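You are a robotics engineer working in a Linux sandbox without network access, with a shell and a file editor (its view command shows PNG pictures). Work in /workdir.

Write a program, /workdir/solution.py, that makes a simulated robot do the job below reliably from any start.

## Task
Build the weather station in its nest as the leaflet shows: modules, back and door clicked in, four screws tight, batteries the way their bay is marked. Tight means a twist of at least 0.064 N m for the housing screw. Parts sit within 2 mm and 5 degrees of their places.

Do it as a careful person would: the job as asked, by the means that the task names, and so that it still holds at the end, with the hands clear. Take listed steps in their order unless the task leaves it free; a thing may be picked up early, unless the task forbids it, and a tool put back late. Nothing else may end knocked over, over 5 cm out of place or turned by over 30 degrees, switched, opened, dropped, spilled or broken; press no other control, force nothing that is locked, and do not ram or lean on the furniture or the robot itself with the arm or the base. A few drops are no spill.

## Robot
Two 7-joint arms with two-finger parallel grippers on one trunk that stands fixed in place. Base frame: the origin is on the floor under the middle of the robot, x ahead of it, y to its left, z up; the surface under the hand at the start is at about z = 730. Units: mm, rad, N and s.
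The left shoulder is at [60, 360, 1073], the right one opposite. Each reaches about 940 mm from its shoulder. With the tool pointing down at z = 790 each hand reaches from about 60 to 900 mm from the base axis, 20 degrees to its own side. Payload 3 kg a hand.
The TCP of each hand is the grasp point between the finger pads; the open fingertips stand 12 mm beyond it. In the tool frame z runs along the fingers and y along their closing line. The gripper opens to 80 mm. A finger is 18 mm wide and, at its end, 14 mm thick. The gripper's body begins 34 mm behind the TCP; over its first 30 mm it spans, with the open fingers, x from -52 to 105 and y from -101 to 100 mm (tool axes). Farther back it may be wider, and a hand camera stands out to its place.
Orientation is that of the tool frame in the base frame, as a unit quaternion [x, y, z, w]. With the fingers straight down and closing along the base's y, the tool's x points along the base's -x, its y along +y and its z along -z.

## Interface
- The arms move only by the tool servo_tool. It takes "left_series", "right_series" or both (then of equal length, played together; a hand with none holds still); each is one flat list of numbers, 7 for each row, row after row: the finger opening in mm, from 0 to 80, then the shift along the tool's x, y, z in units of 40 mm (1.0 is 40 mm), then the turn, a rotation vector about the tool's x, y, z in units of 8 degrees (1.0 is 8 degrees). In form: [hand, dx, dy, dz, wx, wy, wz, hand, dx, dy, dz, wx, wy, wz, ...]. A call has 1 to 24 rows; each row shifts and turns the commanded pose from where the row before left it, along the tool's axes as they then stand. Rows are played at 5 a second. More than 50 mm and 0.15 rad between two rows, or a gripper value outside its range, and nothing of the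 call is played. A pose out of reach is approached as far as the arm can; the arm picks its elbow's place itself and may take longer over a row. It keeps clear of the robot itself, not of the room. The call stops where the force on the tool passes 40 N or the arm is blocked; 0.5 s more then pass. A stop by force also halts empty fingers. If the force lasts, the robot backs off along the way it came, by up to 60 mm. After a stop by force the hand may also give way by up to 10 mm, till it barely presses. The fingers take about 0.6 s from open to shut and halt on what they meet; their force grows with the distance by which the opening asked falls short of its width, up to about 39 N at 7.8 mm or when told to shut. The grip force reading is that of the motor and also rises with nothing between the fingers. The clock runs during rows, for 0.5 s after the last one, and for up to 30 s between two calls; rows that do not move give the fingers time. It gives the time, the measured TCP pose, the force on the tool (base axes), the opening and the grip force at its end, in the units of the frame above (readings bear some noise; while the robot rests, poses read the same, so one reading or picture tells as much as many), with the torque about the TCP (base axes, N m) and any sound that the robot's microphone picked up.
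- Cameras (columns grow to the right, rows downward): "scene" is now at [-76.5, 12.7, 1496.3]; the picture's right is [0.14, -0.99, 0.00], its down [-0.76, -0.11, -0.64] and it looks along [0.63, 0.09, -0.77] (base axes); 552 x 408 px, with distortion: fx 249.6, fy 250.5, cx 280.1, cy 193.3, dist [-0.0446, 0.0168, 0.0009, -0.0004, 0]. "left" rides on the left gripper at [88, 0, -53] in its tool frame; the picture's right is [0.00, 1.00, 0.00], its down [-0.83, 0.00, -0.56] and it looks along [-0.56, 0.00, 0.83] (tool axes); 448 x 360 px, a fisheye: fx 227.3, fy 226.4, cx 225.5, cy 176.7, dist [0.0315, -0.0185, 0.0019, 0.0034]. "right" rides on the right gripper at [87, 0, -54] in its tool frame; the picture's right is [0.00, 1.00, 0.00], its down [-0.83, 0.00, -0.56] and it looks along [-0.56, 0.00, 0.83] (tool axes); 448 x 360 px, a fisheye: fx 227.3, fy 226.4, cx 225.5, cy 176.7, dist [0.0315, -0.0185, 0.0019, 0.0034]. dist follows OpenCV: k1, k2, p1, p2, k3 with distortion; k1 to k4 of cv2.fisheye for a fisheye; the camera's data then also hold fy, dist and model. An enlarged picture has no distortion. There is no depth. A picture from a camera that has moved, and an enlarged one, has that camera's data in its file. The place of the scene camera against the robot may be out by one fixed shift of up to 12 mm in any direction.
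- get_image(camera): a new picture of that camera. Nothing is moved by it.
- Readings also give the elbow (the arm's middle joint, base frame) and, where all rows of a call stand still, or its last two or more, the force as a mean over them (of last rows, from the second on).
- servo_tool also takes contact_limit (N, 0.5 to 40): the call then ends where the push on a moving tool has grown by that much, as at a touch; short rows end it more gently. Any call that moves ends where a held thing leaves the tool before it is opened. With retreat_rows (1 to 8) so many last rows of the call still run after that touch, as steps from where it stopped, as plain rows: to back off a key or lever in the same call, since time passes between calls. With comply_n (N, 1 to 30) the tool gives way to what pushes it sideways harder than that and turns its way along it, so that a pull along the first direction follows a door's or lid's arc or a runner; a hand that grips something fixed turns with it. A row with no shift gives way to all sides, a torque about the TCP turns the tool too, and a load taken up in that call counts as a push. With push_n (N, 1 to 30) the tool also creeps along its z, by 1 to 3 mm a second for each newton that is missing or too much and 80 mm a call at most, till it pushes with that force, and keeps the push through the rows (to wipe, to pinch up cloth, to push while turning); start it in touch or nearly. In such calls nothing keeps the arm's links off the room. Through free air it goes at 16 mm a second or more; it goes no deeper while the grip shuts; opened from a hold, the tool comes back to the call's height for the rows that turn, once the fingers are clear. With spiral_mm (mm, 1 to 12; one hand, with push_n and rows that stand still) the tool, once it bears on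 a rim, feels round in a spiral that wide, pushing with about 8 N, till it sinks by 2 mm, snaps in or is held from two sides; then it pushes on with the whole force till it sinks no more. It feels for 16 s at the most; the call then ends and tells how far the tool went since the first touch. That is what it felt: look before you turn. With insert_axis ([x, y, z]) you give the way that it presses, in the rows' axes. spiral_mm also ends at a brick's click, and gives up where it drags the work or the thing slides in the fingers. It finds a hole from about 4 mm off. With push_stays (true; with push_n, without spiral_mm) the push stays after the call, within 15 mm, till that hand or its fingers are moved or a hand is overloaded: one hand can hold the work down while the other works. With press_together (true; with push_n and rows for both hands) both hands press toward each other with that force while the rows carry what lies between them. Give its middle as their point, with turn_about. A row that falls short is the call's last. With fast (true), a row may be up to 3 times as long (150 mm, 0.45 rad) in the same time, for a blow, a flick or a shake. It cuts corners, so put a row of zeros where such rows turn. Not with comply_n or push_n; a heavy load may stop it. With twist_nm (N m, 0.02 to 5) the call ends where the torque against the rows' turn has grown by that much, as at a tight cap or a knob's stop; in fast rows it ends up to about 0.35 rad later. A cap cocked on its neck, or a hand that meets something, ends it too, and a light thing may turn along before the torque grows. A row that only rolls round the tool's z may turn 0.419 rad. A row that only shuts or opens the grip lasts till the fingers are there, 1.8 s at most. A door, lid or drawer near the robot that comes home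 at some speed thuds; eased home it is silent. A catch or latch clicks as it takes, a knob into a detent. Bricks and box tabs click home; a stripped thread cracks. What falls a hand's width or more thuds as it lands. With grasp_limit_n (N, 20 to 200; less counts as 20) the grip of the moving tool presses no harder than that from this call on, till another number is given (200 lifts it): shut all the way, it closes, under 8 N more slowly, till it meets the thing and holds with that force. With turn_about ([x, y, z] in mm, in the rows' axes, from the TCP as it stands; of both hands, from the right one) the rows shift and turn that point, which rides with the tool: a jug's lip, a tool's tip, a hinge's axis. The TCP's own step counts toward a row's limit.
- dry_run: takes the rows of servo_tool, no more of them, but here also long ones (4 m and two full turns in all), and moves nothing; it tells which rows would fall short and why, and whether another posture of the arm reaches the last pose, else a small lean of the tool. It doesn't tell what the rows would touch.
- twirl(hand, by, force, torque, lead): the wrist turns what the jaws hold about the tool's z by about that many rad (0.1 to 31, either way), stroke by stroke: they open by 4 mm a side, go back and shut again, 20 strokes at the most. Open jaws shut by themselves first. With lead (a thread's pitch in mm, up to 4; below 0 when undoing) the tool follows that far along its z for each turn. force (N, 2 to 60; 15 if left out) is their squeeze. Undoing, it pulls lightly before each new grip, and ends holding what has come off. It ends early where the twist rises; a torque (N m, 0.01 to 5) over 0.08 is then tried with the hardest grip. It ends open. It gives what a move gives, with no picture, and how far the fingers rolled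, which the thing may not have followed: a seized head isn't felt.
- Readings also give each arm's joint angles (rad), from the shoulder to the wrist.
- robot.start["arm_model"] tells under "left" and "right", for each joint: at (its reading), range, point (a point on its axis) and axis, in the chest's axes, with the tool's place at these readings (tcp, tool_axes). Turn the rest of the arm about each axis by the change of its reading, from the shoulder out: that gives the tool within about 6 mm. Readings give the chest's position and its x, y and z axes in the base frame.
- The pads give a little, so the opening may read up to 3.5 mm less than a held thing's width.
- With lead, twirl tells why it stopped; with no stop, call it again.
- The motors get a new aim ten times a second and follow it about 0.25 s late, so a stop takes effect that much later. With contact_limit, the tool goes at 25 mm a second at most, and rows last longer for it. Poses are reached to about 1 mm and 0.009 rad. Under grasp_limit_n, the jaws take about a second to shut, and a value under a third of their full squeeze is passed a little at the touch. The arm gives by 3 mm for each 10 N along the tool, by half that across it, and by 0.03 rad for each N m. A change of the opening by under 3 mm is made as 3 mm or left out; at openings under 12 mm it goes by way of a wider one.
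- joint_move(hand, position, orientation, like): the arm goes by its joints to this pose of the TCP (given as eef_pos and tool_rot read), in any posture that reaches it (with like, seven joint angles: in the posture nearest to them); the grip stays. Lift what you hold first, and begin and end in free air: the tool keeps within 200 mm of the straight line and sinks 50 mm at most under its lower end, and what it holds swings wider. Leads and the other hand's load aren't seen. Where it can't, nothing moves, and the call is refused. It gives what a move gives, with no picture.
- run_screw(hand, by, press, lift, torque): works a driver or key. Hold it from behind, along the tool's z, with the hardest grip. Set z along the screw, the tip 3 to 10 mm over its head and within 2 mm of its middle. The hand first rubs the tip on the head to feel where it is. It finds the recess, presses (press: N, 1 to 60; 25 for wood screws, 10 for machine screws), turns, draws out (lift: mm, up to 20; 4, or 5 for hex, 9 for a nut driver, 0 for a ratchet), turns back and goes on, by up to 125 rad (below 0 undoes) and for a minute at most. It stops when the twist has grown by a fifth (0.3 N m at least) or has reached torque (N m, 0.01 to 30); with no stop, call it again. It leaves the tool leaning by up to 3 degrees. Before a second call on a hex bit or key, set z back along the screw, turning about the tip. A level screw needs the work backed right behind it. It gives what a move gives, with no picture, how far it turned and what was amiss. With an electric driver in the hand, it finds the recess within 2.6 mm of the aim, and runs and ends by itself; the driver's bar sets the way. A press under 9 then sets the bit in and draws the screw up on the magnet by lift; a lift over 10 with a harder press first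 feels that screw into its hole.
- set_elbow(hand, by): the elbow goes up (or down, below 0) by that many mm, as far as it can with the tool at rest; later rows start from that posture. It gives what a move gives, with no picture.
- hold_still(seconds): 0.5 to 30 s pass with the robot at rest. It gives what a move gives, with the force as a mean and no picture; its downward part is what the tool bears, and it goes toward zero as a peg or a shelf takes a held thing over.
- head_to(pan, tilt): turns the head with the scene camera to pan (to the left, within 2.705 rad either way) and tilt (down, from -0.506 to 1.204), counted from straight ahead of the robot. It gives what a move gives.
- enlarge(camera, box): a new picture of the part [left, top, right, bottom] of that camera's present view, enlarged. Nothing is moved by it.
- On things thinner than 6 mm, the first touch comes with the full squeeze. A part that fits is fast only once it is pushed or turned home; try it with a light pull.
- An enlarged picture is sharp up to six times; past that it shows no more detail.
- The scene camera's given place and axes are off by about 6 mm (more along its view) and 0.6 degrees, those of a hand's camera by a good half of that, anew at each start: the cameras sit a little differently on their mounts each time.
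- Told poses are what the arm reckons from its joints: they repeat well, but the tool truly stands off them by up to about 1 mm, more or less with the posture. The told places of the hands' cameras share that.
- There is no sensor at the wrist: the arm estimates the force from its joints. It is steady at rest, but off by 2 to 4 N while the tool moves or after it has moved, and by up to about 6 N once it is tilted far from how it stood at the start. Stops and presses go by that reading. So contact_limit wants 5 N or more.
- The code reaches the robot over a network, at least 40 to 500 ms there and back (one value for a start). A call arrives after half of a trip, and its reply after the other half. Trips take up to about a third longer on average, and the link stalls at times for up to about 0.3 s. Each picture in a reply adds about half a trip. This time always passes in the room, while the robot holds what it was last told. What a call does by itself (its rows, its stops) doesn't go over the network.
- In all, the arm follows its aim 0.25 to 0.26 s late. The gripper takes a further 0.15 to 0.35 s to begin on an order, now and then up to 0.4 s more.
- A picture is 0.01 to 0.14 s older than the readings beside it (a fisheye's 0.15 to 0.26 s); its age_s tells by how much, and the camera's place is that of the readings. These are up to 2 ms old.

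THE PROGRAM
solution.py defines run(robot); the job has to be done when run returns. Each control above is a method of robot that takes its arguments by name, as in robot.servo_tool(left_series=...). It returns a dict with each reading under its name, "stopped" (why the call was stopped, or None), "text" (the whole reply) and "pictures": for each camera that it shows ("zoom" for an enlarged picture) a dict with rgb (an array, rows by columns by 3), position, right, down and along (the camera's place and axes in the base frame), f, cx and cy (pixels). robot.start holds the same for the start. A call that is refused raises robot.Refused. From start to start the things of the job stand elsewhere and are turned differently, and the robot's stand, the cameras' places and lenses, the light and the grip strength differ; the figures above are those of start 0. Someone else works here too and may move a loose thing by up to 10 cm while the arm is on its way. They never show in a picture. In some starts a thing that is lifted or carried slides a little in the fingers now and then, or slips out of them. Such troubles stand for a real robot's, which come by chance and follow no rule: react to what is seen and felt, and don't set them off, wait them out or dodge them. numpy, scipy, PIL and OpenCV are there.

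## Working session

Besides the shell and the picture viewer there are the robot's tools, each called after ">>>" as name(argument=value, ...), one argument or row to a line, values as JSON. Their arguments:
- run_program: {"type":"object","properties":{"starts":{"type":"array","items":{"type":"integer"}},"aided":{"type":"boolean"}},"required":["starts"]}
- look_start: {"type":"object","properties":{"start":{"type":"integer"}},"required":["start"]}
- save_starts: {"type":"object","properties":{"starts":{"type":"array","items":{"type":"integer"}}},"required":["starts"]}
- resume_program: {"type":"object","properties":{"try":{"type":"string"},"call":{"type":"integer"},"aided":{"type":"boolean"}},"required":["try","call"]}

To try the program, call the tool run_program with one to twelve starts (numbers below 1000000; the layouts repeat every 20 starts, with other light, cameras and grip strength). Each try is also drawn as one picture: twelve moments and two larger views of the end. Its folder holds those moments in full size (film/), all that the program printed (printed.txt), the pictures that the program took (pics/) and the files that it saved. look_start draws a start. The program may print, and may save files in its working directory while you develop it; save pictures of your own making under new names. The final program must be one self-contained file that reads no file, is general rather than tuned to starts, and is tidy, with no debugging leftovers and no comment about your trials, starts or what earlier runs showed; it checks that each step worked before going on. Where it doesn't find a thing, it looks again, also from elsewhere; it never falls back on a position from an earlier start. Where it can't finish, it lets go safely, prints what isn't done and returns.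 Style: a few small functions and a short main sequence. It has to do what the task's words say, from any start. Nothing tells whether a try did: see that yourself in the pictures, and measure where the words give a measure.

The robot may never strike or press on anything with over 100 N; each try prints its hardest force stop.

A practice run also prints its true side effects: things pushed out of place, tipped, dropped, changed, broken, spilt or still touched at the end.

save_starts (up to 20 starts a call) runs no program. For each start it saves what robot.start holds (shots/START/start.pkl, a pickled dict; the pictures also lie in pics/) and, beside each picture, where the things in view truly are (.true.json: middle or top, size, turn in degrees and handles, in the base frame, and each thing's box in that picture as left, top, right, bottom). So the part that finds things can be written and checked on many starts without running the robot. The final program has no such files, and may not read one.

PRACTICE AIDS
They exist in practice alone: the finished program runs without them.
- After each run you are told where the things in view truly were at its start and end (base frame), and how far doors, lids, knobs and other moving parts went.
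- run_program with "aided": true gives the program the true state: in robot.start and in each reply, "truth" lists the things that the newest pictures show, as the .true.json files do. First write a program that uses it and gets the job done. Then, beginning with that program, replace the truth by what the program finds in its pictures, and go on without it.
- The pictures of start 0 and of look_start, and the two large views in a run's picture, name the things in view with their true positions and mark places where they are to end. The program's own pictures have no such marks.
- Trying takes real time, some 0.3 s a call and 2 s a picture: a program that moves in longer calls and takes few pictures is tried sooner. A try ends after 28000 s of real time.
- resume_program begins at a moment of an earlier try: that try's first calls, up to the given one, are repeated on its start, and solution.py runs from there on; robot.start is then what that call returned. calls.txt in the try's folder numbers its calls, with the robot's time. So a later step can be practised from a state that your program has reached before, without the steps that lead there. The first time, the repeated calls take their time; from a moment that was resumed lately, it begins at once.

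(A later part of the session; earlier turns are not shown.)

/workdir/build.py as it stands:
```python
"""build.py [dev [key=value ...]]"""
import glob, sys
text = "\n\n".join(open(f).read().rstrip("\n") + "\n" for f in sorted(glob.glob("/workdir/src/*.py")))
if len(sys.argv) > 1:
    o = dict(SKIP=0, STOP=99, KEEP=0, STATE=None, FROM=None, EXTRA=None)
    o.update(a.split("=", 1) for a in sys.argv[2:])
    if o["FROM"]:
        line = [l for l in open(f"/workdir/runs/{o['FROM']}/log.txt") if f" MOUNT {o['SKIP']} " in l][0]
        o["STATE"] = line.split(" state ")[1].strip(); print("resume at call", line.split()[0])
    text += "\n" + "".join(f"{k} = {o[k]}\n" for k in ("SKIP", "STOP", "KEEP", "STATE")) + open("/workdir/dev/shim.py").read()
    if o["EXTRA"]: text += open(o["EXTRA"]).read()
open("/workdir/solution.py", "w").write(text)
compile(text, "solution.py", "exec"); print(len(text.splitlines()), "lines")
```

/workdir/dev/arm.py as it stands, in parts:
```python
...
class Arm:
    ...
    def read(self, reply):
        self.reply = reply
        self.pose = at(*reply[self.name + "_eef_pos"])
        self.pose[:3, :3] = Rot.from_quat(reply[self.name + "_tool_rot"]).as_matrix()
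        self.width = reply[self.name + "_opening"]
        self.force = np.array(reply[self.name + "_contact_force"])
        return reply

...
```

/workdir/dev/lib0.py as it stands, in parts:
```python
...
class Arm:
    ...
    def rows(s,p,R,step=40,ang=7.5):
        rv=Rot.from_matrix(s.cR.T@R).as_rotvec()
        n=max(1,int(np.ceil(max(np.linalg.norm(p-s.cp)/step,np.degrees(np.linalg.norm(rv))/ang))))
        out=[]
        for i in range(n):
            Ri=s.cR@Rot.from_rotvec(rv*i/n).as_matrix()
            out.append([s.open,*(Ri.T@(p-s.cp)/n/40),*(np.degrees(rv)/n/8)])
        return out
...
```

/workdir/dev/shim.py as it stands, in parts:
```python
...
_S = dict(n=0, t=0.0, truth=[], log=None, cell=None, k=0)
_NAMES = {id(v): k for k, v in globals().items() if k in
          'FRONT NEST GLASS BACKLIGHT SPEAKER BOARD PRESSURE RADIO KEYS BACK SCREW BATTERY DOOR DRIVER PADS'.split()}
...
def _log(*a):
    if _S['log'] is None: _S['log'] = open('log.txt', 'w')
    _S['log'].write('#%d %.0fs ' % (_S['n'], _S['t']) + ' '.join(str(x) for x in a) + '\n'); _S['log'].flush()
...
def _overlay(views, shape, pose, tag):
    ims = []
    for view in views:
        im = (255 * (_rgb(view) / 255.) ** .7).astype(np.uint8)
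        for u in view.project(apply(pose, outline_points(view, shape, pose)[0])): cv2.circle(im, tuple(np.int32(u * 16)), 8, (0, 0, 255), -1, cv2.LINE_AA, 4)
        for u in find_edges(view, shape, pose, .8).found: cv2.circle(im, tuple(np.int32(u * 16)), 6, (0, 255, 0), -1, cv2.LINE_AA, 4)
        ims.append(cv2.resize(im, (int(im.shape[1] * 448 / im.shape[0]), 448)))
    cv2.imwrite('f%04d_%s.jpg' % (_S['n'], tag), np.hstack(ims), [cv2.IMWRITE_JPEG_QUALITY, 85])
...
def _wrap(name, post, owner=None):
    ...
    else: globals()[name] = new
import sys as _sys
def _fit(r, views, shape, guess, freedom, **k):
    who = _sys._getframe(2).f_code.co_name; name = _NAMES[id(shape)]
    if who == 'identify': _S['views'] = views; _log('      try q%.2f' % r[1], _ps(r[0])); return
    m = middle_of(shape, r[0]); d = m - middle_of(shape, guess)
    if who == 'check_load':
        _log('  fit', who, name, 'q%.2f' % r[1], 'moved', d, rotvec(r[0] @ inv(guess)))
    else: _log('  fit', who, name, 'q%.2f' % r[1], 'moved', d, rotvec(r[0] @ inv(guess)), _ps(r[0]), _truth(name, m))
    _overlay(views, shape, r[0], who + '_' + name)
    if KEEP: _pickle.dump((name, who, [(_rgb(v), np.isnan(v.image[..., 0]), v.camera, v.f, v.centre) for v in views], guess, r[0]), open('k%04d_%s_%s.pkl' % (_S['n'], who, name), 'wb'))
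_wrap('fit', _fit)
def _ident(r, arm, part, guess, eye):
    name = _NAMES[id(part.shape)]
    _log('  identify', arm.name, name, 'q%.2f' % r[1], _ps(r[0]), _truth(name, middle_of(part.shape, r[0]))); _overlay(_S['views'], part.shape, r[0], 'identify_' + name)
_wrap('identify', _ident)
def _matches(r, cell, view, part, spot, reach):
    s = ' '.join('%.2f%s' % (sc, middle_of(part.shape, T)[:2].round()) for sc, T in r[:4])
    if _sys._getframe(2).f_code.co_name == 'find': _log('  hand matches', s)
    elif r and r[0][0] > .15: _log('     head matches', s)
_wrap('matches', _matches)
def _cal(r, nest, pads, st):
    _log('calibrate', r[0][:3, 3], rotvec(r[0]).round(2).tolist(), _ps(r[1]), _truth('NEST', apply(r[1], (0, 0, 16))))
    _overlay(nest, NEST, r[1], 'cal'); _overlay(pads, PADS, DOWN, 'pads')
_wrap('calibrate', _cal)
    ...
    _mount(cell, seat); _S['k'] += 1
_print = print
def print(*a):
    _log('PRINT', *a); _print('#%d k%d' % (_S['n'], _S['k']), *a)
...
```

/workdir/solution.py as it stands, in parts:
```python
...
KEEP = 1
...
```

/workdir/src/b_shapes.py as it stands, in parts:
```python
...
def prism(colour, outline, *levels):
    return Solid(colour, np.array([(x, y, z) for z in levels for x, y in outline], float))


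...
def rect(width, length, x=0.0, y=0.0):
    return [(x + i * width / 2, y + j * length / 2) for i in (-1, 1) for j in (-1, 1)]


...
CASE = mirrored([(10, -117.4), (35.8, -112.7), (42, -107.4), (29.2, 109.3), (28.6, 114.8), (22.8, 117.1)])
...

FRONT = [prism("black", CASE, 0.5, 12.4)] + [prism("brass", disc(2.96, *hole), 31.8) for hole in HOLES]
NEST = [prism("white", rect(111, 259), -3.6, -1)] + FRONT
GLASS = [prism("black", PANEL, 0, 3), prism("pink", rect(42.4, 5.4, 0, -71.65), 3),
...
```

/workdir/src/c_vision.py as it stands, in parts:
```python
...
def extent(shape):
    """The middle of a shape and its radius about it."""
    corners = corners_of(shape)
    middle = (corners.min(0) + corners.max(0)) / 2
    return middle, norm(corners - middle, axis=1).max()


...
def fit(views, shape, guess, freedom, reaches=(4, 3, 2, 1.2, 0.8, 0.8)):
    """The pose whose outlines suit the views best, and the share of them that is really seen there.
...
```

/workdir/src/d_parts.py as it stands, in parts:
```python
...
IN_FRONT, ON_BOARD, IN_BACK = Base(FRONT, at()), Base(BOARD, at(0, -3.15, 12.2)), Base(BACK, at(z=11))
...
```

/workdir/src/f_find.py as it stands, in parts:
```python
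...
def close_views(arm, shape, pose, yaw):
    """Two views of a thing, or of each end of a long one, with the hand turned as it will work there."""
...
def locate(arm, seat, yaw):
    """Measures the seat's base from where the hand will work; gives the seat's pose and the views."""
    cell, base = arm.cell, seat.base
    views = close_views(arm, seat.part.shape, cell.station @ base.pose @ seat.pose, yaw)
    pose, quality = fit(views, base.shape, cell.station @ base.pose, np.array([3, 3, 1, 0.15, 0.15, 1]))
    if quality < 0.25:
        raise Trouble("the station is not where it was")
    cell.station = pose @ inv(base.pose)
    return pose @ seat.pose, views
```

>>> run_program(
  starts=[0],
  aided=true,
)

```text
start 0: the program ran to its end; ended at 839 s after 611 calls; force stops 0; side effects: none; picture: runs/043_start0/film.png
truly, at the start (base frame, mm): display glass middle [466.0, 350.0, 747.0], turned -90.0 degrees; backlight panel middle [550.0, 350.0, 747.0], turned -90.0 degrees; speaker middle [563.0, -278.0, 745.0], turned -109.0 degrees; main board middle [668.0, -195.0, 752.0], turned -90.0 degrees; key block middle [606.0, -220.0, 749.0], turned 24.0 degrees; radio module middle [673.0, -63.0, 745.0], turned -158.0 degrees; pressure module middle [626.0, -79.0, 744.0], turned 35.0 degrees; station back housing middle [668.0, 355.0, 750.0], turned -90.0 degrees; housing screw middle [461.0, -21.0, 741.0], turned 53.0 degrees; housing screw middle [472.0, 28.0, 741.0], turned 149.0 degrees; housing screw middle [484.0, -34.0, 741.0], turned 178.0 degrees; battery door middle [483.0, -160.0, 749.0], turned -90.0 degrees; black and copper battery middle [477.0, -90.0, 745.0], turned 123.0 degrees; black and copper battery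 middle [619.0, -320.0, 745.0], turned 78.0 degrees; screw rack middle [468.0, 150.0, 743.0], turned 0.0 degrees; glass rest middle [508.0, 350.0, 742.0], turned -90.0 degrees
truly, at the end (base frame, mm): display glass middle [568.0, 90.0, 750.0], turned -90.0 degrees; backlight panel middle [550.0, 350.0, 747.0], turned -90.0 degrees; speaker middle [563.0, -278.0, 745.0], turned -109.0 degrees; main board middle [668.0, -195.0, 752.0], turned -90.0 degrees; key block middle [606.0, -220.0, 749.0], turned 24.0 degrees; radio module middle [673.0, -63.0, 745.0], turned -158.0 degrees; pressure module middle [626.0, -79.0, 744.0], turned 35.0 degrees; station back housing middle [668.0, 355.0, 750.0], turned -90.0 degrees; housing screw middle [461.0, -20.0, 741.0], turned 108.0 degrees; housing screw middle [471.0, 28.0, 741.0], turned -156.0 degrees; housing screw middle [484.0, -35.0, 741.0], turned -127.0 degrees; battery door middle [483.0, -160.0, 749.0], turned -90.0 degrees; black and copper battery middle [471.0, -60.0, 745.0], turned 124.0 degrees; black and copper battery middle [619.0, -320.0, 745.0], turned 78.0 degrees; glass rest middle [508.0, 350.0, 742.0], turned -90.0 degrees; shield roof middle [645.0, 548.0, 738.0], turned -90.0 degrees
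#102 k0 Trying again: the display glass is not home.
#196 k0 Trying again: the display glass is no longer where it was.
#323 k0 Trying again: the fingers have no room at the display glass.
#422 k0 Trying again: the fingers have no room at the display glass.
#610 k0 Stopped, because no display glass is to be found. Not done: the inner parts and the back; the screws; the batteries and the door.
#611 k0 real 594 s, cpu 93 s, sim 839 s
```

```bash
cd /workdir/runs/043_start0; grep -v "try q" log.txt | cut -c1-230 | sed 's/ state .*//' | head -60; ls *.jpg | head -20
```

```text
#1 1s     head_to right  [504.7, -178.3, 1046.6] F [-0.1, 0.0, 0.1] 
#21 35s calibrate [2.8 4.8 3.9] [0.09, 0.16, 0.09] [568.2  75.1 746.8] lean[ 0.4 -0.1] yaw0.0 TRUE d=[0.2 0.  1.8] yaw-90.0 tilt0
#36 67s calibrate [ 0.6  1.  -3.6] [0.21, 0.5, 0.19] [566.5  76.2 746.6] lean[0.3 0. ] yaw-0.1 TRUE d=[-1.5  1.1  1.6] yaw-90.0 tilt0
#36 67s MOUNT 0 display glass
#38 73s      head matches 0.27[559. -30.] 0.25[556. 179.] 0.20[445.  80.]
#39 73s      head matches 0.27[562. -31.] 0.26[610. 124.] 0.24[610.  36.] 0.19[790.  58.]
#40 73s      head matches 0.28[563. -33.] 0.16[ 430. -254.] 0.16[ 519. -250.]
#41 73s      head matches 0.28[562. -30.] 0.20[783. -89.] 0.16[ 650. -170.]
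#42 73s      head matches 0.68[464. 348.] 0.25[560. 182.]
#43 73s      head matches 0.23[563. 182.] 0.22[647. 326.] 0.16[577. 384.] 0.16[758. 241.]
#44 73s      head matches 0.16[ 515. -253.] 0.16[ 426. -257.] 0.15[ 342. -467.] 0.14[ 342. -323.]
#45 73s      head matches 0.16[ 621. -294.] 0.12[ 771. -393.]
#46 73s      head matches 0.31[464. 410.] 0.20[538. 627.] 0.11[350. 498.]
#47 73s      head matches 0.28[644. 472.] 0.21[659. 582.]
#49 80s   hand matches 0.45[471. 348.] 0.13[357. 436.] 0.11[357. 322.]
#57 89s   identify left GLASS q0.85 [466.2 350.1 746.7] lean[ 0.4 -0.2] yaw0.1 TRUE d=[0.2 0.1 1.2] yaw-90.0 tilt0
#65 100s   fit locate FRONT q0.52 moved [ 0.8 -0.8 -1.2] [-0.2 -0.  -0.1] [567.3  75.3 745.4] lean[ 0.1 -0. ] yaw-0.2 TRUE d=[-0.7  0.2  0.6] yaw-90.0 tilt0
#65 100s  TAKE display glass fit left pitch 0 placer left twist 43 stretch 336
#74 110s   fit take GLASS q0.86 moved [ 0.5 -0.3  0.1] [-0.2 -0.  -0.1] [466.7 349.8 746.8] lean[ 0.2 -0.2] yaw0.0 TRUE d=[ 0.7 -0.2  1.3] yaw-90.0 tilt0
#80 118s   lower left left -0.2 err [-0.6 -0.1 -0.2] [ 0.  -0.2  0.1] [466.1 345.  759.1] lean[ 0.  -0.2] yaw-90 F [-1.1, 0.1, 0.1]
#81 120s   gripped left display glass fit w 42.0 slip [ 0.1  0.  -0.1] [0.  0.2 0. ]
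#83 122s   fit check_load GLASS q0.92 moved [ 0.6  0.2 -0.1] [-0.  -0.2  0.3]
#83 122s     slip [ 0.7  0.1 -0.3] [-0.  -0.   0.3] w 42.0 TRUE d=[0.1 0.2 1.1] yaw-90.0 tilt0
#85 125s   fit check_load GLASS q0.78 moved [ 0.3 -0.1  0. ] [0.1 0.1 0. ]
#85 125s     slip [ 1.   0.1 -0.2] [0.1 0.1 0.3] w 42.2 TRUE d=[ 0.8 -0.   1.4] yaw-90.0 tilt0
#91 133s   lower left left 1.8 err [0.1 0.1 1.9] [0.1 0.1 0.2] [567.3  84.8 771.6] lean[0.2 0. ] yaw-90 F [-1.3, 1.3, 2.0]
#102 145s   fit locate FRONT q0.61 moved [-0.   0.1 -0.2] [-0.1  0.   0. ] [567.2  75.4 745.2] lean[-0.  0.] yaw-0.1 TRUE d=[-0.8  0.3  0.4] yaw-90.0 tilt0
#102 145s   fit is_seated GLASS q0.48 moved [ 1.6 -0.2  1.6] [-0.1  0.2  0.1] [568.9  90.2 750.3] lean[-0.1  0.2] yaw-0.0 TRUE d=[0.9 0.2 1.8] yaw-90.0 tilt0
#102 145s PRINT Trying again: the display glass is not home.
#102 145s MOUNT 0 display glass
#104 149s   hand matches 0.34[567.  83.] 0.25[597. 157.] 0.20[611.  17.] 0.18[472.  68.]
#112 158s   identify left GLASS q0.37 [567.1  89.9 748.4] lean[-1.1 -4.7] yaw2.7 TRUE d=[-1.1 -0.1 -0.1] yaw-90.0 tilt0
#120 169s   identify left GLASS q0.00 [596.7 156.5 738. ] lean[0. 0.] yaw148.0 TRUE d=[ 28.7  66.5 -10.5] yaw-90.0 tilt0
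#122 175s      head matches 0.44[571.  87.] 0.29[553. 168.] 0.28[560. -31.] 0.21[443.  83.]
#123 175s      head matches 0.44[574.  86.] 0.28[563. -32.] 0.19[791.  57.] 0.18[791. -39.]
#124 175s      head matches 0.28[560. -30.] 0.17[ 523. -251.] 0.15[ 427. -247.]
#125 175s      head matches 0.27[563. -31.] 0.20[783. -86.] 0.16[ 651. -171.]
#126 175s      head matches 0.26[557. 182.] 0.18[502. 321.] 0.17[568. 285.] 0.15[572. 410.]
#127 175s      head matches 0.22[652. 280.] 0.22[564. 181.] 0.17[567. 284.] 0.15[777. 299.]
#128 175s      head matches 0.16[ 515. -272.] 0.16[ 427. -269.] 0.15[ 342. -467.] 0.13[ 342. -328.]
#129 175s      head matches 0.16[ 625. -291.] 0.12[ 772. -394.]
#130 175s      head matches 0.21[539. 626.] 0.16[532. 442.] 0.13[433. 402.]
#131 175s      head matches 0.29[645. 471.] 0.21[653. 581.]
#133 184s   hand matches 0.41[568.  83.] 0.27[593. 157.] 0.18[472.  68.] 0.17[468. 201.]
#141 193s   identify left GLASS q0.19 [567.4  85.2 740.7] lean[ 0.3 -1.7] yaw1.6 TRUE d=[-0.7 -4.8 -7.8] yaw-90.0 tilt0
#149 204s   identify left GLASS q0.00 [593.3 156.6 738. ] lean[0. 0.] yaw144.0 TRUE d=[ 25.3  66.6 -10.5] yaw-90.0 tilt0
#151 208s   hand matches 0.41[567.  83.] 0.28[596. 156.] 0.18[471.  68.] 0.16[468. 200.]
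#159 217s   identify left GLASS q0.17 [567.4  85.2 740.8] lean[ 0.1 -2. ] yaw1.6 TRUE d=[-0.6 -4.8 -7.7] yaw-90.0 tilt0
#167 228s   identify left GLASS q0.00 [596.3 156.1 738. ] lean[0. 0.] yaw148.0 TRUE d=[ 28.3  66.1 -10.5] yaw-90.0 tilt0
#169 234s   hand matches 0.26[653. 475.] 0.22[653. 394.]
#177 242s   identify left GLASS q0.00 [652.6 474.7 738. ] lean[0. 0.] yaw-140.0 TRUE d=[ 84.6 384.7 -10.5] yaw-90.0 tilt0
#185 253s   identify left GLASS q0.42 [655.7 395.  733.3] lean[ 1.  14.2] yaw-0.5 TRUE d=[ 88.1 305.  -15.3] yaw-90.0 tilt0
#187 259s  TAKE display glass fit left pitch 0 placer None twist 48 stretch 523
#196 271s   fit take GLASS q0.08 moved [-0.7  0.2  3.3] [ 2.4 -0.3 -0.5] [655.  395.3 736.6] lean[ 3.5 14. ] yaw-0.7 TRUE d=[ 87.4 305.2 -11.9] yaw-90.0 tilt0
#196 271s PRINT Trying again: the display glass is no longer where it was.
#196 271s MOUNT 0 display glass
#198 276s   hand matches 0.26[652. 476.] 0.17[630. 303.] 0.13[770. 281.]
#206 285s   identify left GLASS q0.00 [652.4 475.9 738. ] lean[0. 0.] yaw-140.0 TRUE d=[ 84.4 385.9 -10.5] yaw-90.0 tilt0
#208 291s      head matches 0.44[571.  87.] 0.29[553. 168.] 0.28[560. -31.] 0.21[443.  83.]
#209 291s      head matches 0.44[574.  86.] 0.28[563. -32.] 0.19[791.  57.] 0.18[791. -39.]
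f0021_cal.jpg
f0021_pads.jpg
f0036_cal.jpg
f0036_pads.jpg
f0057_identify_GLASS.jpg
f0065_locate_FRONT.jpg
f0074_take_GLASS.jpg
f0083_check_load_GLASS.jpg
f0085_check_load_GLASS.jpg
f0102_is_seated_GLASS.jpg
f0102_locate_FRONT.jpg
f0112_identify_GLASS.jpg
f0120_identify_GLASS.jpg
f0141_identify_GLASS.jpg
f0149_identify_GLASS.jpg
f0159_identify_GLASS.jpg
f0167_identify_GLASS.jpg
f0177_identify_GLASS.jpg
f0185_identify_GLASS.jpg
f0196_take_GLASS.jpg
```

```bash
cd /workdir/runs/043_start0; python3 -c "
import cv2,numpy as np
I=[cv2.imread(f) for f in ('f0021_cal.jpg','f0065_locate_FRONT.jpg','f0102_is_seated_GLASS.jpg')]
w=max(i.shape[1] for i in I); cv2.imwrite('/workdir/dev/m.png',np.vstack([np.pad(i,((0,0),(0,w-i.shape[1]),(0,0))) for i in I])); print([i.shape for i in I])"
```

```text
[(448, 1792, 3), (448, 1792, 3), (448, 1792, 3)]
```

View /workdir/dev/m.png

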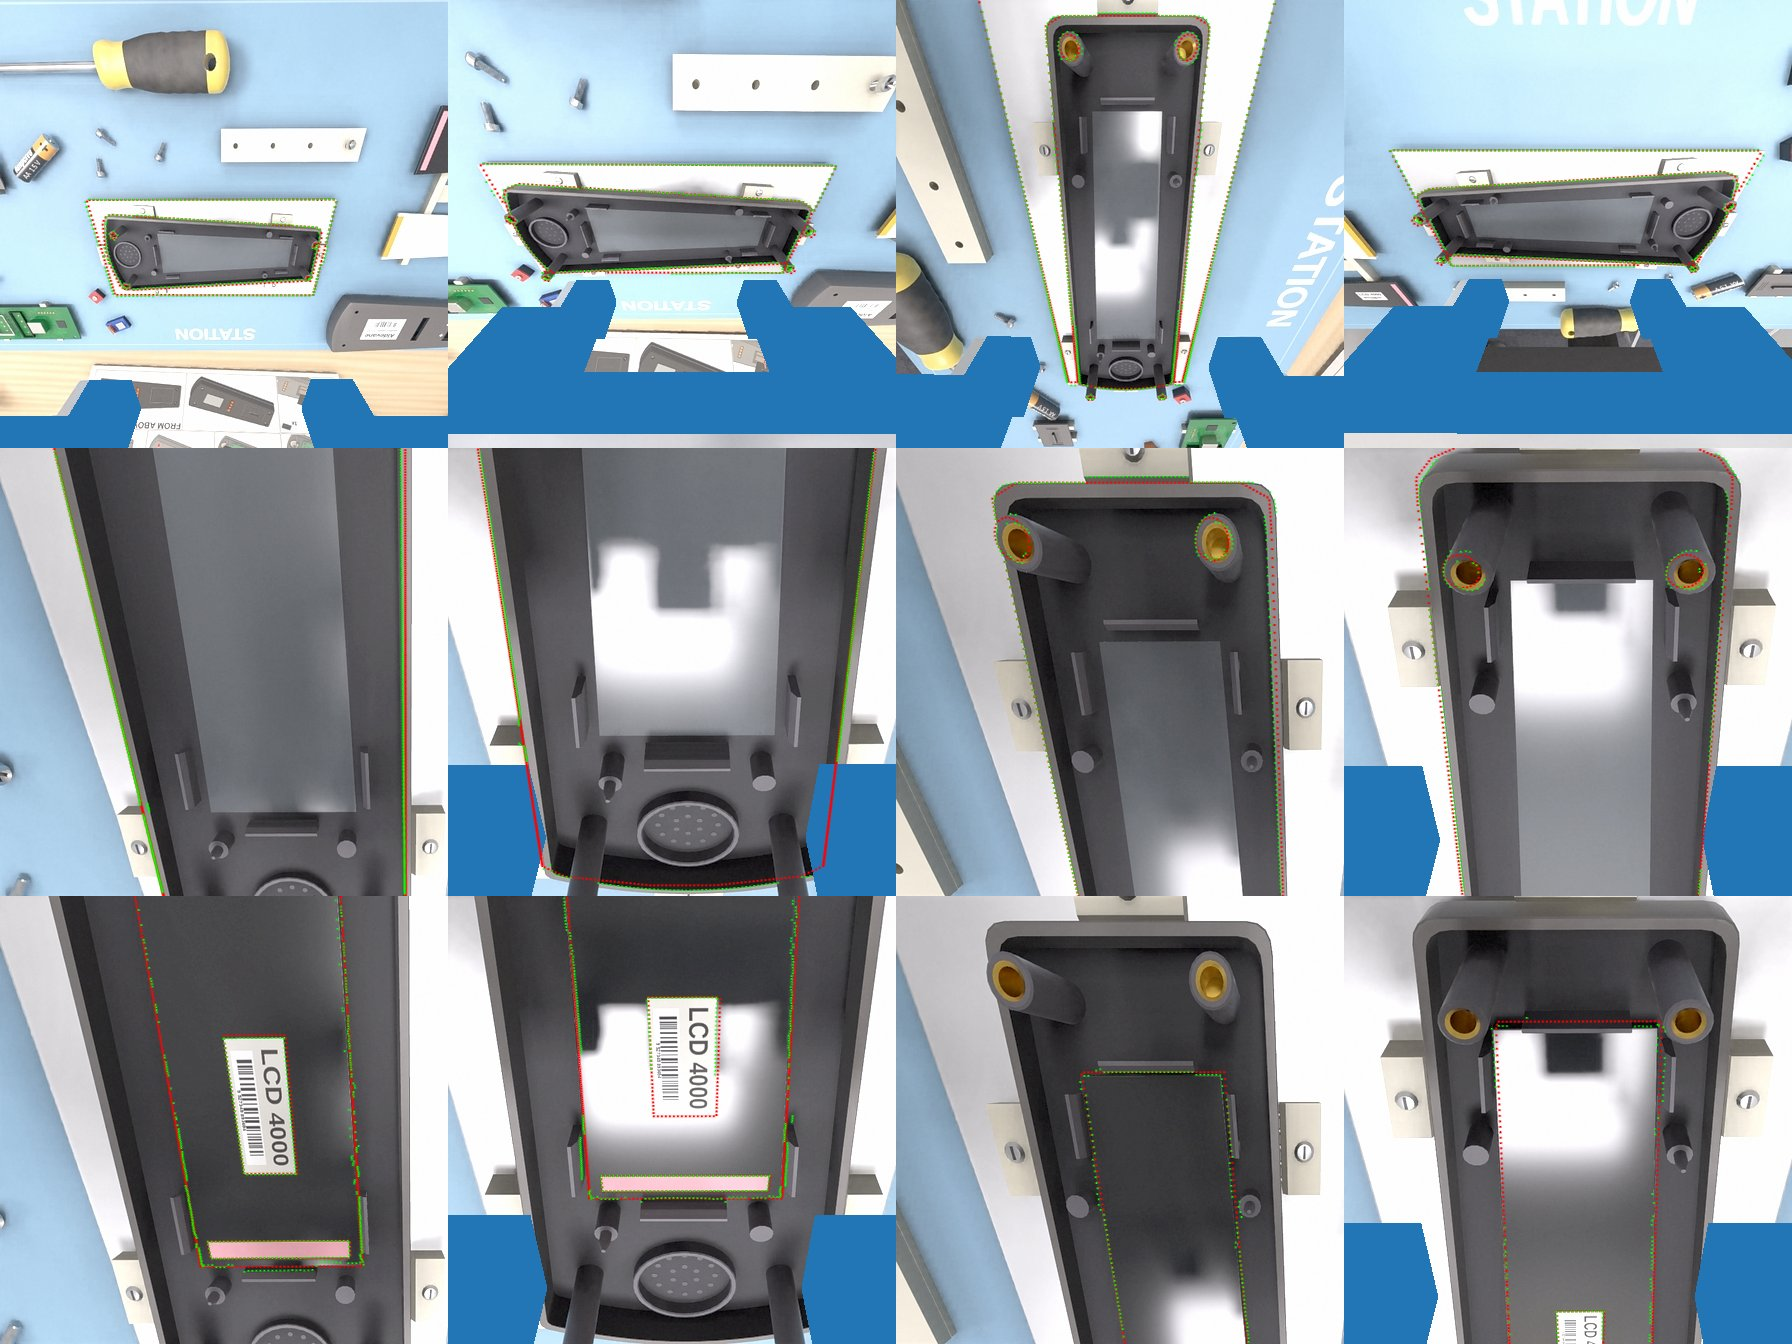

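```bash
cd /workdir && python3 - <<'EOF'
s=open('src/b_shapes.py').read()
s=s.replace('prism("black", CASE, 0.5, 12.4)','prism("black", CASE, 1.5, 14)').replace("*hole), 31.8)","*hole), 32.4)").replace("rect(111, 259), -3.6, -1)","rect(111, 259), -2.6, 0)")
open('src/b_shapes.py','w').write(s)
s=open('src/f_find.py').read()
s=s.replace('''    views = close_views(arm, seat.part.shape, cell.station @ base.pose @ seat.pose, yaw)
    pose, quality = fit(views, base.shape, cell.station @ base.pose, np.array([3, 3, 1, 0.15, 0.15, 1]))
''','''    guess = cell.station @ base.pose
    shape, pose = (base.shape, guess) if base is IN_FRONT else (seat.part.shape, guess @ seat.pose)
    views = close_views(arm, shape, pose, yaw)
    pose, quality = fit(views, base.shape, guess, np.array([3, 3, 1.5, 0.2, 0.2, 1]))
''')
s=s.replace("if base is IN_FRONT else","if extent(seat.part.shape)[1] > 45 else")
open('src/f_find.py','w').write(s)
s=open('dev/shim.py').read()
a=s.index("    if KEEP: _pickle"); b=s.index("_wrap('fit', _fit)")
s=s[:a]+"    _keep(who, name, views, guess, r, freedom)\n"+s[b:]
s=s.replace("import sys as _sys\n","""import sys as _sys
def _keep(who, name, views, guess, r, more=None):
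    with open('keep.pkl', 'ab') as f: _pickle.dump(dict(n=_S['n'], k=_S['k'], who=who, name=name, views=[dict(v.info, camera=v.camera) for v in views], guess=guess, result=r, more=more, truth=_S['truth']), f)
def _looked(v, cam, points, margin): v.info = dict(n=_S['n'], cam=cam.name, tool=cam.carrier(), corr=cam.correction, w=_S['cell'].reply.get(cam.name + '_opening'))
_wrap('look', _looked, Camera)
_wrap('call', lambda r, cell, *a, **k: _S.update(cell=cell), Cell)
""")
s=s.replace("    name = _NAMES[id(part.shape)]\n    _log('  identify'","    name = _NAMES[id(part.shape)]; _keep('identify', name, _S['views'], guess, r, eye)\n    _log('  identify'")
s=s.replace("    s = ' '.join('%.2f%s'","    _keep('matches', _NAMES[id(part.shape)], [view], spot, r[:5])\n    s = ' '.join('%.2f%s'")
s=s.replace("elif r and r[0][0] > .15: _log('     head matches', s)","elif r and r[0][0] > .25: _log('     head matches', s)")
s=s.replace("    _overlay(nest, NEST","    _keep('calibrate', 'NEST', nest + pads, st, r)\n    _overlay(nest, NEST")
s=s.replace("_print = print\n","""_seated = is_seated
def is_seated(*a):
    r = _seated(*a); _log('  SEATED', r); return r or KEEP
_print = print
""")
open('dev/shim.py','w').write(s)
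EOF
python3 build.py dev KEEP=1; rm runs/043_start0/k0*.pkl; df -h /workdir | tail -1; du -sh runs
```

```text
1291 lines
/dev/vda        252G  2.4G   79G   3% /
905M	runs
```

>>> run_program(
  starts=[0,4],
  aided=true,
)

```text
start 0: the program ran to its end; ended at 646 s after 457 calls; force stops 0; side effects: none; picture: runs/044_start0/film.png
truly, at the start (base frame, mm): display glass middle [466.0, 350.0, 747.0], turned -90.0 degrees; backlight panel middle [550.0, 350.0, 747.0], turned -90.0 degrees; speaker middle [563.0, -278.0, 745.0], turned -109.0 degrees; main board middle [668.0, -195.0, 752.0], turned -90.0 degrees; key block middle [606.0, -220.0, 749.0], turned 24.0 degrees; radio module middle [673.0, -63.0, 745.0], turned -158.0 degrees; pressure module middle [626.0, -79.0, 744.0], turned 35.0 degrees; station back housing middle [668.0, 355.0, 750.0], turned -90.0 degrees; housing screw middle [461.0, -21.0, 741.0], turned 53.0 degrees; housing screw middle [472.0, 28.0, 741.0], turned 149.0 degrees; housing screw middle [484.0, -34.0, 741.0], turned 178.0 degrees; battery door middle [483.0, -160.0, 749.0], turned -90.0 degrees; black and copper battery middle [477.0, -90.0, 745.0], turned 123.0 degrees; black and copper battery middle [619.0, -320.0, 745.0], turned 78.0 degrees; screw rack middle [468.0, 150.0, 743.0], turned 0.0 degrees; glass rest middle [508.0, 350.0, 742.0], turned -90.0 degrees
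truly, at the end (base frame, mm): display glass middle [565.0, 83.0, 755.0], turned -93.0 degrees; backlight panel middle [550.0, 350.0, 747.0], turned -90.0 degrees; speaker middle [563.0, -278.0, 745.0], turned -109.0 degrees; main board middle [668.0, -195.0, 752.0], turned -90.0 degrees; key block middle [606.0, -220.0, 749.0], turned 24.0 degrees; radio module middle [673.0, -63.0, 745.0], turned -158.0 degrees; pressure module middle [626.0, -79.0, 744.0], turned 34.0 degrees; station back housing middle [680.0, 306.0, 750.0], turned -89.0 degrees; housing screw middle [461.0, -20.0, 741.0], turned 108.0 degrees; housing screw middle [471.0, 28.0, 741.0], turned -156.0 degrees; housing screw middle [484.0, -35.0, 741.0], turned -127.0 degrees; battery door middle [483.0, -160.0, 749.0], turned -90.0 degrees; black and copper battery middle [477.0, -90.0, 745.0], turned 123.0 degrees; black and copper battery middle [619.0, -320.0, 745.0], turned 78.0 degrees; glass rest middle [508.0, 350.0, 742.0], turned -90.0 degrees; shield roof middle [645.0, 548.0, 738.0], turned -90.0 degrees
#160 k0 Trying again: the left hand was stopped: stopped in row 2 (left hand): the held thing left the tool; the commanded pose is now the measured one.
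#242 k0 Trying again: the display glass was not gripped.
#456 k0 Stopped, because no display glass is to be found. Not done: the inner parts and the back; the screws; the batteries and the door.
#457 k0 real 537 s, cpu 57 s, sim 646 s

start 4: the program ran to its end; ended at 286 s after 192 calls; force stops 0; side effects: none; picture: runs/044_start4/film.png
truly, at the start (base frame, mm): display glass middle [566.0, 250.0, 747.0], turned -90.0 degrees; backlight panel middle [650.0, 250.0, 747.0], turned -90.0 degrees; speaker middle [673.0, -385.0, 745.0], turned -90.0 degrees; main board middle [768.0, -295.0, 752.0], turned -90.0 degrees; key block middle [644.0, -337.0, 749.0], turned -179.0 degrees; radio module middle [799.0, -1.0, 745.0], turned -24.0 degrees; pressure module middle [781.0, -404.0, 744.0], turned 37.0 degrees; station back housing middle [768.0, 255.0, 750.0], turned -90.0 degrees; battery door middle [583.0, -260.0, 749.0], turned -90.0 degrees; black and copper battery middle [706.0, -259.0, 745.0], turned 107.0 degrees; black and copper battery middle [584.0, -423.0, 745.0], turned 148.0 degrees; cover rest middle [583.0, -260.0, 742.0], turned -90.0 degrees; battery cradle middle [573.0, -365.0, 742.0], turned -90.0 degrees; cross screwdriver middle [518.0, -110.0, 753.0], turned -90.0 degrees; screw rack middle [568.0, 50.0, 743.0], turned 0.0 degrees; glass rest middle [608.0, 250.0, 742.0], turned -90.0 degrees
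truly, at the end (base frame, mm): display glass middle [566.0, 250.0, 747.0], turned -90.0 degrees; backlight panel middle [650.0, 250.0, 747.0], turned -90.0 degrees; speaker middle [673.0, -385.0, 745.0], turned -90.0 degrees; main board middle [768.0, -295.0, 752.0], turned -90.0 degrees; key block middle [644.0, -337.0, 749.0], turned -179.0 degrees; radio module middle [799.0, -1.0, 745.0], turned -24.0 degrees; pressure module middle [781.0, -404.0, 744.0], turned 37.0 degrees; station back housing middle [768.0, 255.0, 750.0], turned -90.0 degrees; housing screw middle [575.0, -119.0, 741.0], turned 160.0 degrees; housing screw middle [571.0, -85.0, 741.0], turned 108.0 degrees; battery door middle [583.0, -260.0, 749.0], turned -90.0 degrees; black and copper battery middle [706.0, -259.0, 745.0], turned 107.0 degrees; black and copper battery middle [584.0, -423.0, 745.0], turned 148.0 degrees; battery cradle middle [573.0, -365.0, 742.0], turned -90.0 degrees; cover rest middle [583.0, -260.0, 742.0], turned -90.0 degrees; blue plug middle [724.0, -500.0, 736.0], turned 0.0 degrees
#65 k0 Trying again: the station is not where it was.
#83 k0 Trying again: the station is not where it was.
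#101 k0 Trying again: the station is not where it was.
#119 k0 Trying again: the station is not where it was.
#137 k0 Trying again: the station is not where it was.
#155 k0 Trying again: the station is not where it was.
#173 k0 Trying again: the station is not where it was.
#191 k0 Trying again: the station is not where it was.
#191 k0 Stopped, because it went wrong again and again. Not done: the inner parts and the back; the screws; the batteries and the door.
#192 k0 real 193 s, cpu 8 s, sim 286 s
```

```bash
cd /workdir; cat > dev/lg.sh <<'EOF'
#!/bin/bash
# lg.sh RUN FROM TO : log lines between two call numbers
grep -v "try q\|head matches" /workdir/runs/$1/log.txt | sed 's/ state .*//' | awk -v a=${2:-0} -v b=${3:-99999} '{n=substr($1,2)+0; if(n>=a&&n<=b)print}' | cut -c1-${4:-200}
EOF
cat > dev/ims.py <<'EOF'
import cv2,sys,glob,numpy as np
run=sys.argv[1]; I=[]
for p in sys.argv[2:]:
    if p.startswith('s='): sc=float(p[2:]); continue
    for f in sorted(glob.glob(f'/workdir/runs/{run}/'+(p if '.' in p else f'f{int(p):04d}_*.jpg'))): I.append(cv2.imread(f)); print(f.split('/')[-1])
W=1792; rows=[[]]
for i in I:
    if sum(j.shape[1] for j in rows[-1])+i.shape[1]>W and rows[-1]: rows.append([])
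    rows[-1].append(i)
R=[]
for r in rows:
    h=max(i.shape[0] for i in r); R.append(np.hstack([np.pad(i,((0,h-i.shape[0]),(0,0),(0,0))) for i in r]))
w=max(i.shape[1] for i in R); im=np.vstack([np.pad(i,((0,0),(0,w-i.shape[1]),(0,0))) for i in R])
sc=globals().get('sc',.75); cv2.imwrite('/workdir/dev/m.png',cv2.resize(im,None,fx=sc,fy=sc,interpolation=cv2.INTER_AREA))
EOF
chmod +x dev/lg.sh; dev/lg.sh 044_start0 0 260; dev/lg.sh 044_start4 0 70; python3 dev/ims.py 044_start4 21 36 65
```

```text
#1 1s     head_to right  [504.7, -178.3, 1046.6] F [-0.1, 0.0, 0.1] 
#21 35s calibrate [2.7 4.2 3.4] [-0.15, 0.17, 0.04] [568.9  75.6 745.2] lean[ 0.2 -0.1] yaw0.3 TRUE d=[0.8 0.5 0.2] yaw-90.0 tilt0
#36 67s calibrate [ 1.   0.3 -3.7] [0.07, 0.36, 0.05] [566.6  76.1 745.5] lean[0.2 0. ] yaw-0.0 TRUE d=[-1.4  1.   0.5] yaw-90.0 tilt0
#36 67s MOUNT 0 display glass
#49 80s   hand matches 0.45[471. 348.] 0.14[585. 267.] 0.12[357. 436.]
#57 89s   identify left GLASS q0.85 [466.2 350.  746.8] lean[ 0.2 -0.7] yaw0.1 TRUE d=[ 0.2 -0.   1.3] yaw-90.0 tilt0
#65 100s   fit locate FRONT q0.65 moved [ 0.7 -0.9 -1.6] [-0.1  0.  -0.1] [567.3  75.1 744. ] lean[0.1 0. ] yaw-0.2 TRUE d=[-0.7 -0.1 -0.1] yaw-90.0 tilt0
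#65 100s  TAKE display glass fit left pitch 0 placer left twist 43 stretch 336
#74 110s   fit take GLASS q0.81 moved [0.5 0.4 0.6] [-0.1  0.5 -0.2] [466.7 350.4 747.4] lean[ 0.1 -0.2] yaw-0.2 TRUE d=[0.7 0.4 1.9] yaw-90.0 tilt0
#80 119s   lower left left -0.8 err [ 0.4  0.  -0.8] [ 0.2 -0.   0. ] [467.1 345.7 759.1] lean[ 0.2 -0. ] yaw-90 F [-1.4, 0.0, 0.0]
#81 120s   gripped left display glass fit w 42.0 slip [-0.2  0.  -0.9] [-0.  -0.1  0. ]
#83 122s   fit check_load GLASS q0.90 moved [0.5 0.3 0. ] [-0.1 -0.4 -0.5]
#83 122s     slip [ 0.3  0.4 -0.9] [-0.1 -0.5 -0.5] w 42.0 TRUE d=[0.5 0.6 1.3] yaw-90.0 tilt0
#85 125s   fit check_load GLASS q0.75 moved [ 0.1 -0.1 -0.4] [ 0.1  0.1 -0.1]
#85 125s     slip [ 0.4  0.2 -1.2] [ 0.  -0.4 -0.6] w 42.0 TRUE d=[0.9 0.1 1.7] yaw-90.0 tilt0
#91 133s   lower left left 3.7 err [ 0.2 -0.3  4. ] [-0.1  0.  -0. ] [567.3  84.6 771.3] lean[ 0.3 -0. ] yaw-91 F [-1.0, 0.3, 4.1]
#97 140s   lower left left 3.8 err [0.  0.1 4.1] [ 0.2 -0.1  0.1] [567.9  85.  771.4] lean[ 0.6 -0.1] yaw-91 F [-1.6, -0.7, 5.3]
#103 147s   lower left left 4.0 err [ 0.7 -0.6  4.3] [0.1 0.  0.1] [568.2  85.  771.6] lean[ 0.5 -0. ] yaw-91 F [-2.8, 1.7, 4.9]
#109 154s   lower left left 3.9 err [-0.1 -1.4  3.9] [ 0.2 -0.1  0.1] [566.6  84.2 771.2] lean[ 0.6 -0.1] yaw-91 F [-0.6, 0.5, 3.5]
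#115 162s   lower left left 4.0 err [ 0.2 -0.1  4.3] [0.1 0.2 0.1] [566.5  84.8 771.6] lean[0.5 0.2] yaw-91 F [0.0, -0.5, 4.6]
#121 169s   lower left left 3.8 err [ 0.3 -0.7  4.1] [-0.  -0.1  0.1] [567.   83.5 771.4] lean[ 0.4 -0.1] yaw-91 F [-0.2, 0.3, 2.5]
#127 176s   lower left left 3.8 err [ 0.2 -0.5  4.1] [-0.  -0.1  0.1] [567.7  83.7 771.4] lean[ 0.4 -0.1] yaw-91 F [-1.0, 0.9, 4.6]
#133 183s   lower left left 3.8 err [0.2 0.  4.2] [-0.  -0.1  0.1] [568.8  84.9 771.5] lean[ 0.4 -0.1] yaw-91 F [-1.7, 1.7, 3.8]
#139 191s   lower left left 3.7 err [ 0.4 -0.4  4. ] [-0.2 -0.1 -0.3] [568.2  85.8 771.3] lean[ 0.2 -0.1] yaw-91 F [-2.0, 1.6, 3.6]
#145 198s   lower left left 3.9 err [ 0.6 -0.3  4.2] [-0.3  0.   0.2] [566.9  85.9 771.5] lean[ 0.2 -0. ] yaw-90 F [-0.6, 1.6, 3.1]
#151 205s   lower left left 3.9 err [-0.6 -0.3  3.9] [-0.2  0.3  0.3] [565.   84.6 771.2] lean[0.2 0.2] yaw-90 F [-1.1, 1.0, 4.3]
#157 212s   lower left left 3.8 err [ 0.2 -0.3  4.2] [ 0.1 -0.1 -0.1] [566.5  83.3 771.5] lean[ 0.5 -0.2] yaw-91 F [-2.5, 0.5, 5.1]
#160 216s     servo_tool left  [567.4, 84.2, 772.7] F [-1.3, 2.2, 0.7] left joints allow a turn about the tool's z of: [3.142, -3.84] | stopped in row 2 (left hand): the held thing left the tool; the 
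#160 216s PRINT Trying again: the left hand was stopped: stopped in row 2 (left hand): the held thing left the tool; the commanded pose is now the measured one.
#162 219s MOUNT 0 display glass
#164 222s   hand matches 0.41[564.  69.] 0.25[593. 154.] 0.19[472.  66.] 0.17[468. 198.]
#172 231s   identify left GLASS q0.38 [559.3  75.4 755.3] lean[-4.1  3.2] yaw-7.3 TRUE d=[-0.6 -7.5  0.8] yaw-96.0 tilt5
#180 242s   identify left GLASS q0.00 [593.1 154.1 738. ] lean[0. 0.] yaw144.0 TRUE d=[ 33.1  71.1 -16.5] yaw-96.0 tilt5
#193 257s   hand matches 0.41[560.  71.] 0.18[471.  67.] 0.17[468. 192.] 0.14[692.   1.]
#201 266s   identify left GLASS q0.19 [559.6  72.7 732.7] lean[-4.7  1.3] yaw-3.2 TRUE d=[ -0.4 -10.2 -21.8] yaw-96.0 tilt5
#209 276s   identify left GLASS q0.09 [472.4  67.2 747.6] lean[ 2.4 13.2] yaw-179.4 TRUE d=[-87.2 -15.8  -6.9] yaw-96.0 tilt5
#211 281s   hand matches 0.37[564.  72.] 0.20[553. -31.] 0.18[472.  68.] 0.17[468. 193.]
#219 290s   identify left GLASS q0.52 [559.7  83.  756.6] lean[-2.6  8. ] yaw-6.9 TRUE d=[-0.1  0.   2.1] yaw-96.0 tilt5
#221 296s  TAKE display glass fit left pitch 0 placer None twist 22 stretch 495
#230 308s   fit take GLASS q0.64 moved [0.5 0.1 0.4] [ 1.  -1.4  0.3] [560.2  83.  757. ] lean[-1.7  6.6] yaw-6.6 TRUE d=[0.4 0.1 2.5] yaw-96.0 tilt5
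#240 321s   lower left left 1.8 err [0.1 0.5 1.9] [ 0.  -0.   0.1] [559.8  78.9 771.6] lean[-0.  0.] yaw-96 F [-0.5, -0.3, 2.2]
#242 324s PRINT Trying again: the display glass was not gripped.
#243 326s MOUNT 0 display glass
#245 329s   hand matches 0.40[567.  72.] 0.25[553. 164.] 0.17[472.  68.] 0.16[468. 197.]
#253 338s   identify left GLASS q0.24 [563.1  79.3 752.1] lean[ 1.  -6.6] yaw2.5 TRUE d=[-2.1 -3.7 -1.4] yaw-93.0 tilt4
#1 1s     head_to right  [490.8, -282.7, 1007.3] F [0.1, 0.2, 0.4] 
#21 36s calibrate [1.8 2.2 4.6] [-0.26, -0.18, -0.14] [667.9 -27.1 746.1] lean[0.  0.1] yaw0.1 TRUE d=[-0.1 -2.1  1.1] yaw-90.0 tilt0
#36 69s calibrate [-4.6 -9.6 -3.2] [0.44, 0.27, -0.0] [655.2 -23.4 751.7] lean[-0.   0.1] yaw0.2 TRUE d=[-12.8   1.6   6.7] yaw-90.0 tilt0
#36 69s MOUNT 0 display glass
#49 83s   hand matches 0.58[570. 244.] 0.19[456. 351.] 0.15[456. 171.]
#57 92s   identify left GLASS q0.86 [565.8 249.8 746.5] lean[ 0.2 -0.4] yaw0.2 TRUE d=[-0.2 -0.2  1. ] yaw-90.0 tilt0
#65 104s   fit locate FRONT q0.13 moved [-1.6  0.7  0.6] [ 0.1  0.  -0.5] [653.5 -22.7 752.3] lean[0.1 0.1] yaw-0.4 TRUE d=[-14.4   2.1   8.3] yaw-90.0 tilt0
#65 104s PRINT Trying again: the station is not where it was.
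#65 104s MOUNT 0 display glass
#67 108s   hand matches 0.62[569. 246.] 0.20[455. 345.] 0.16[455. 176.]
f0021_cal.jpg
f0021_pads.jpg
f0036_cal.jpg
f0036_pads.jpg
f0065_locate_FRONT.jpg
```

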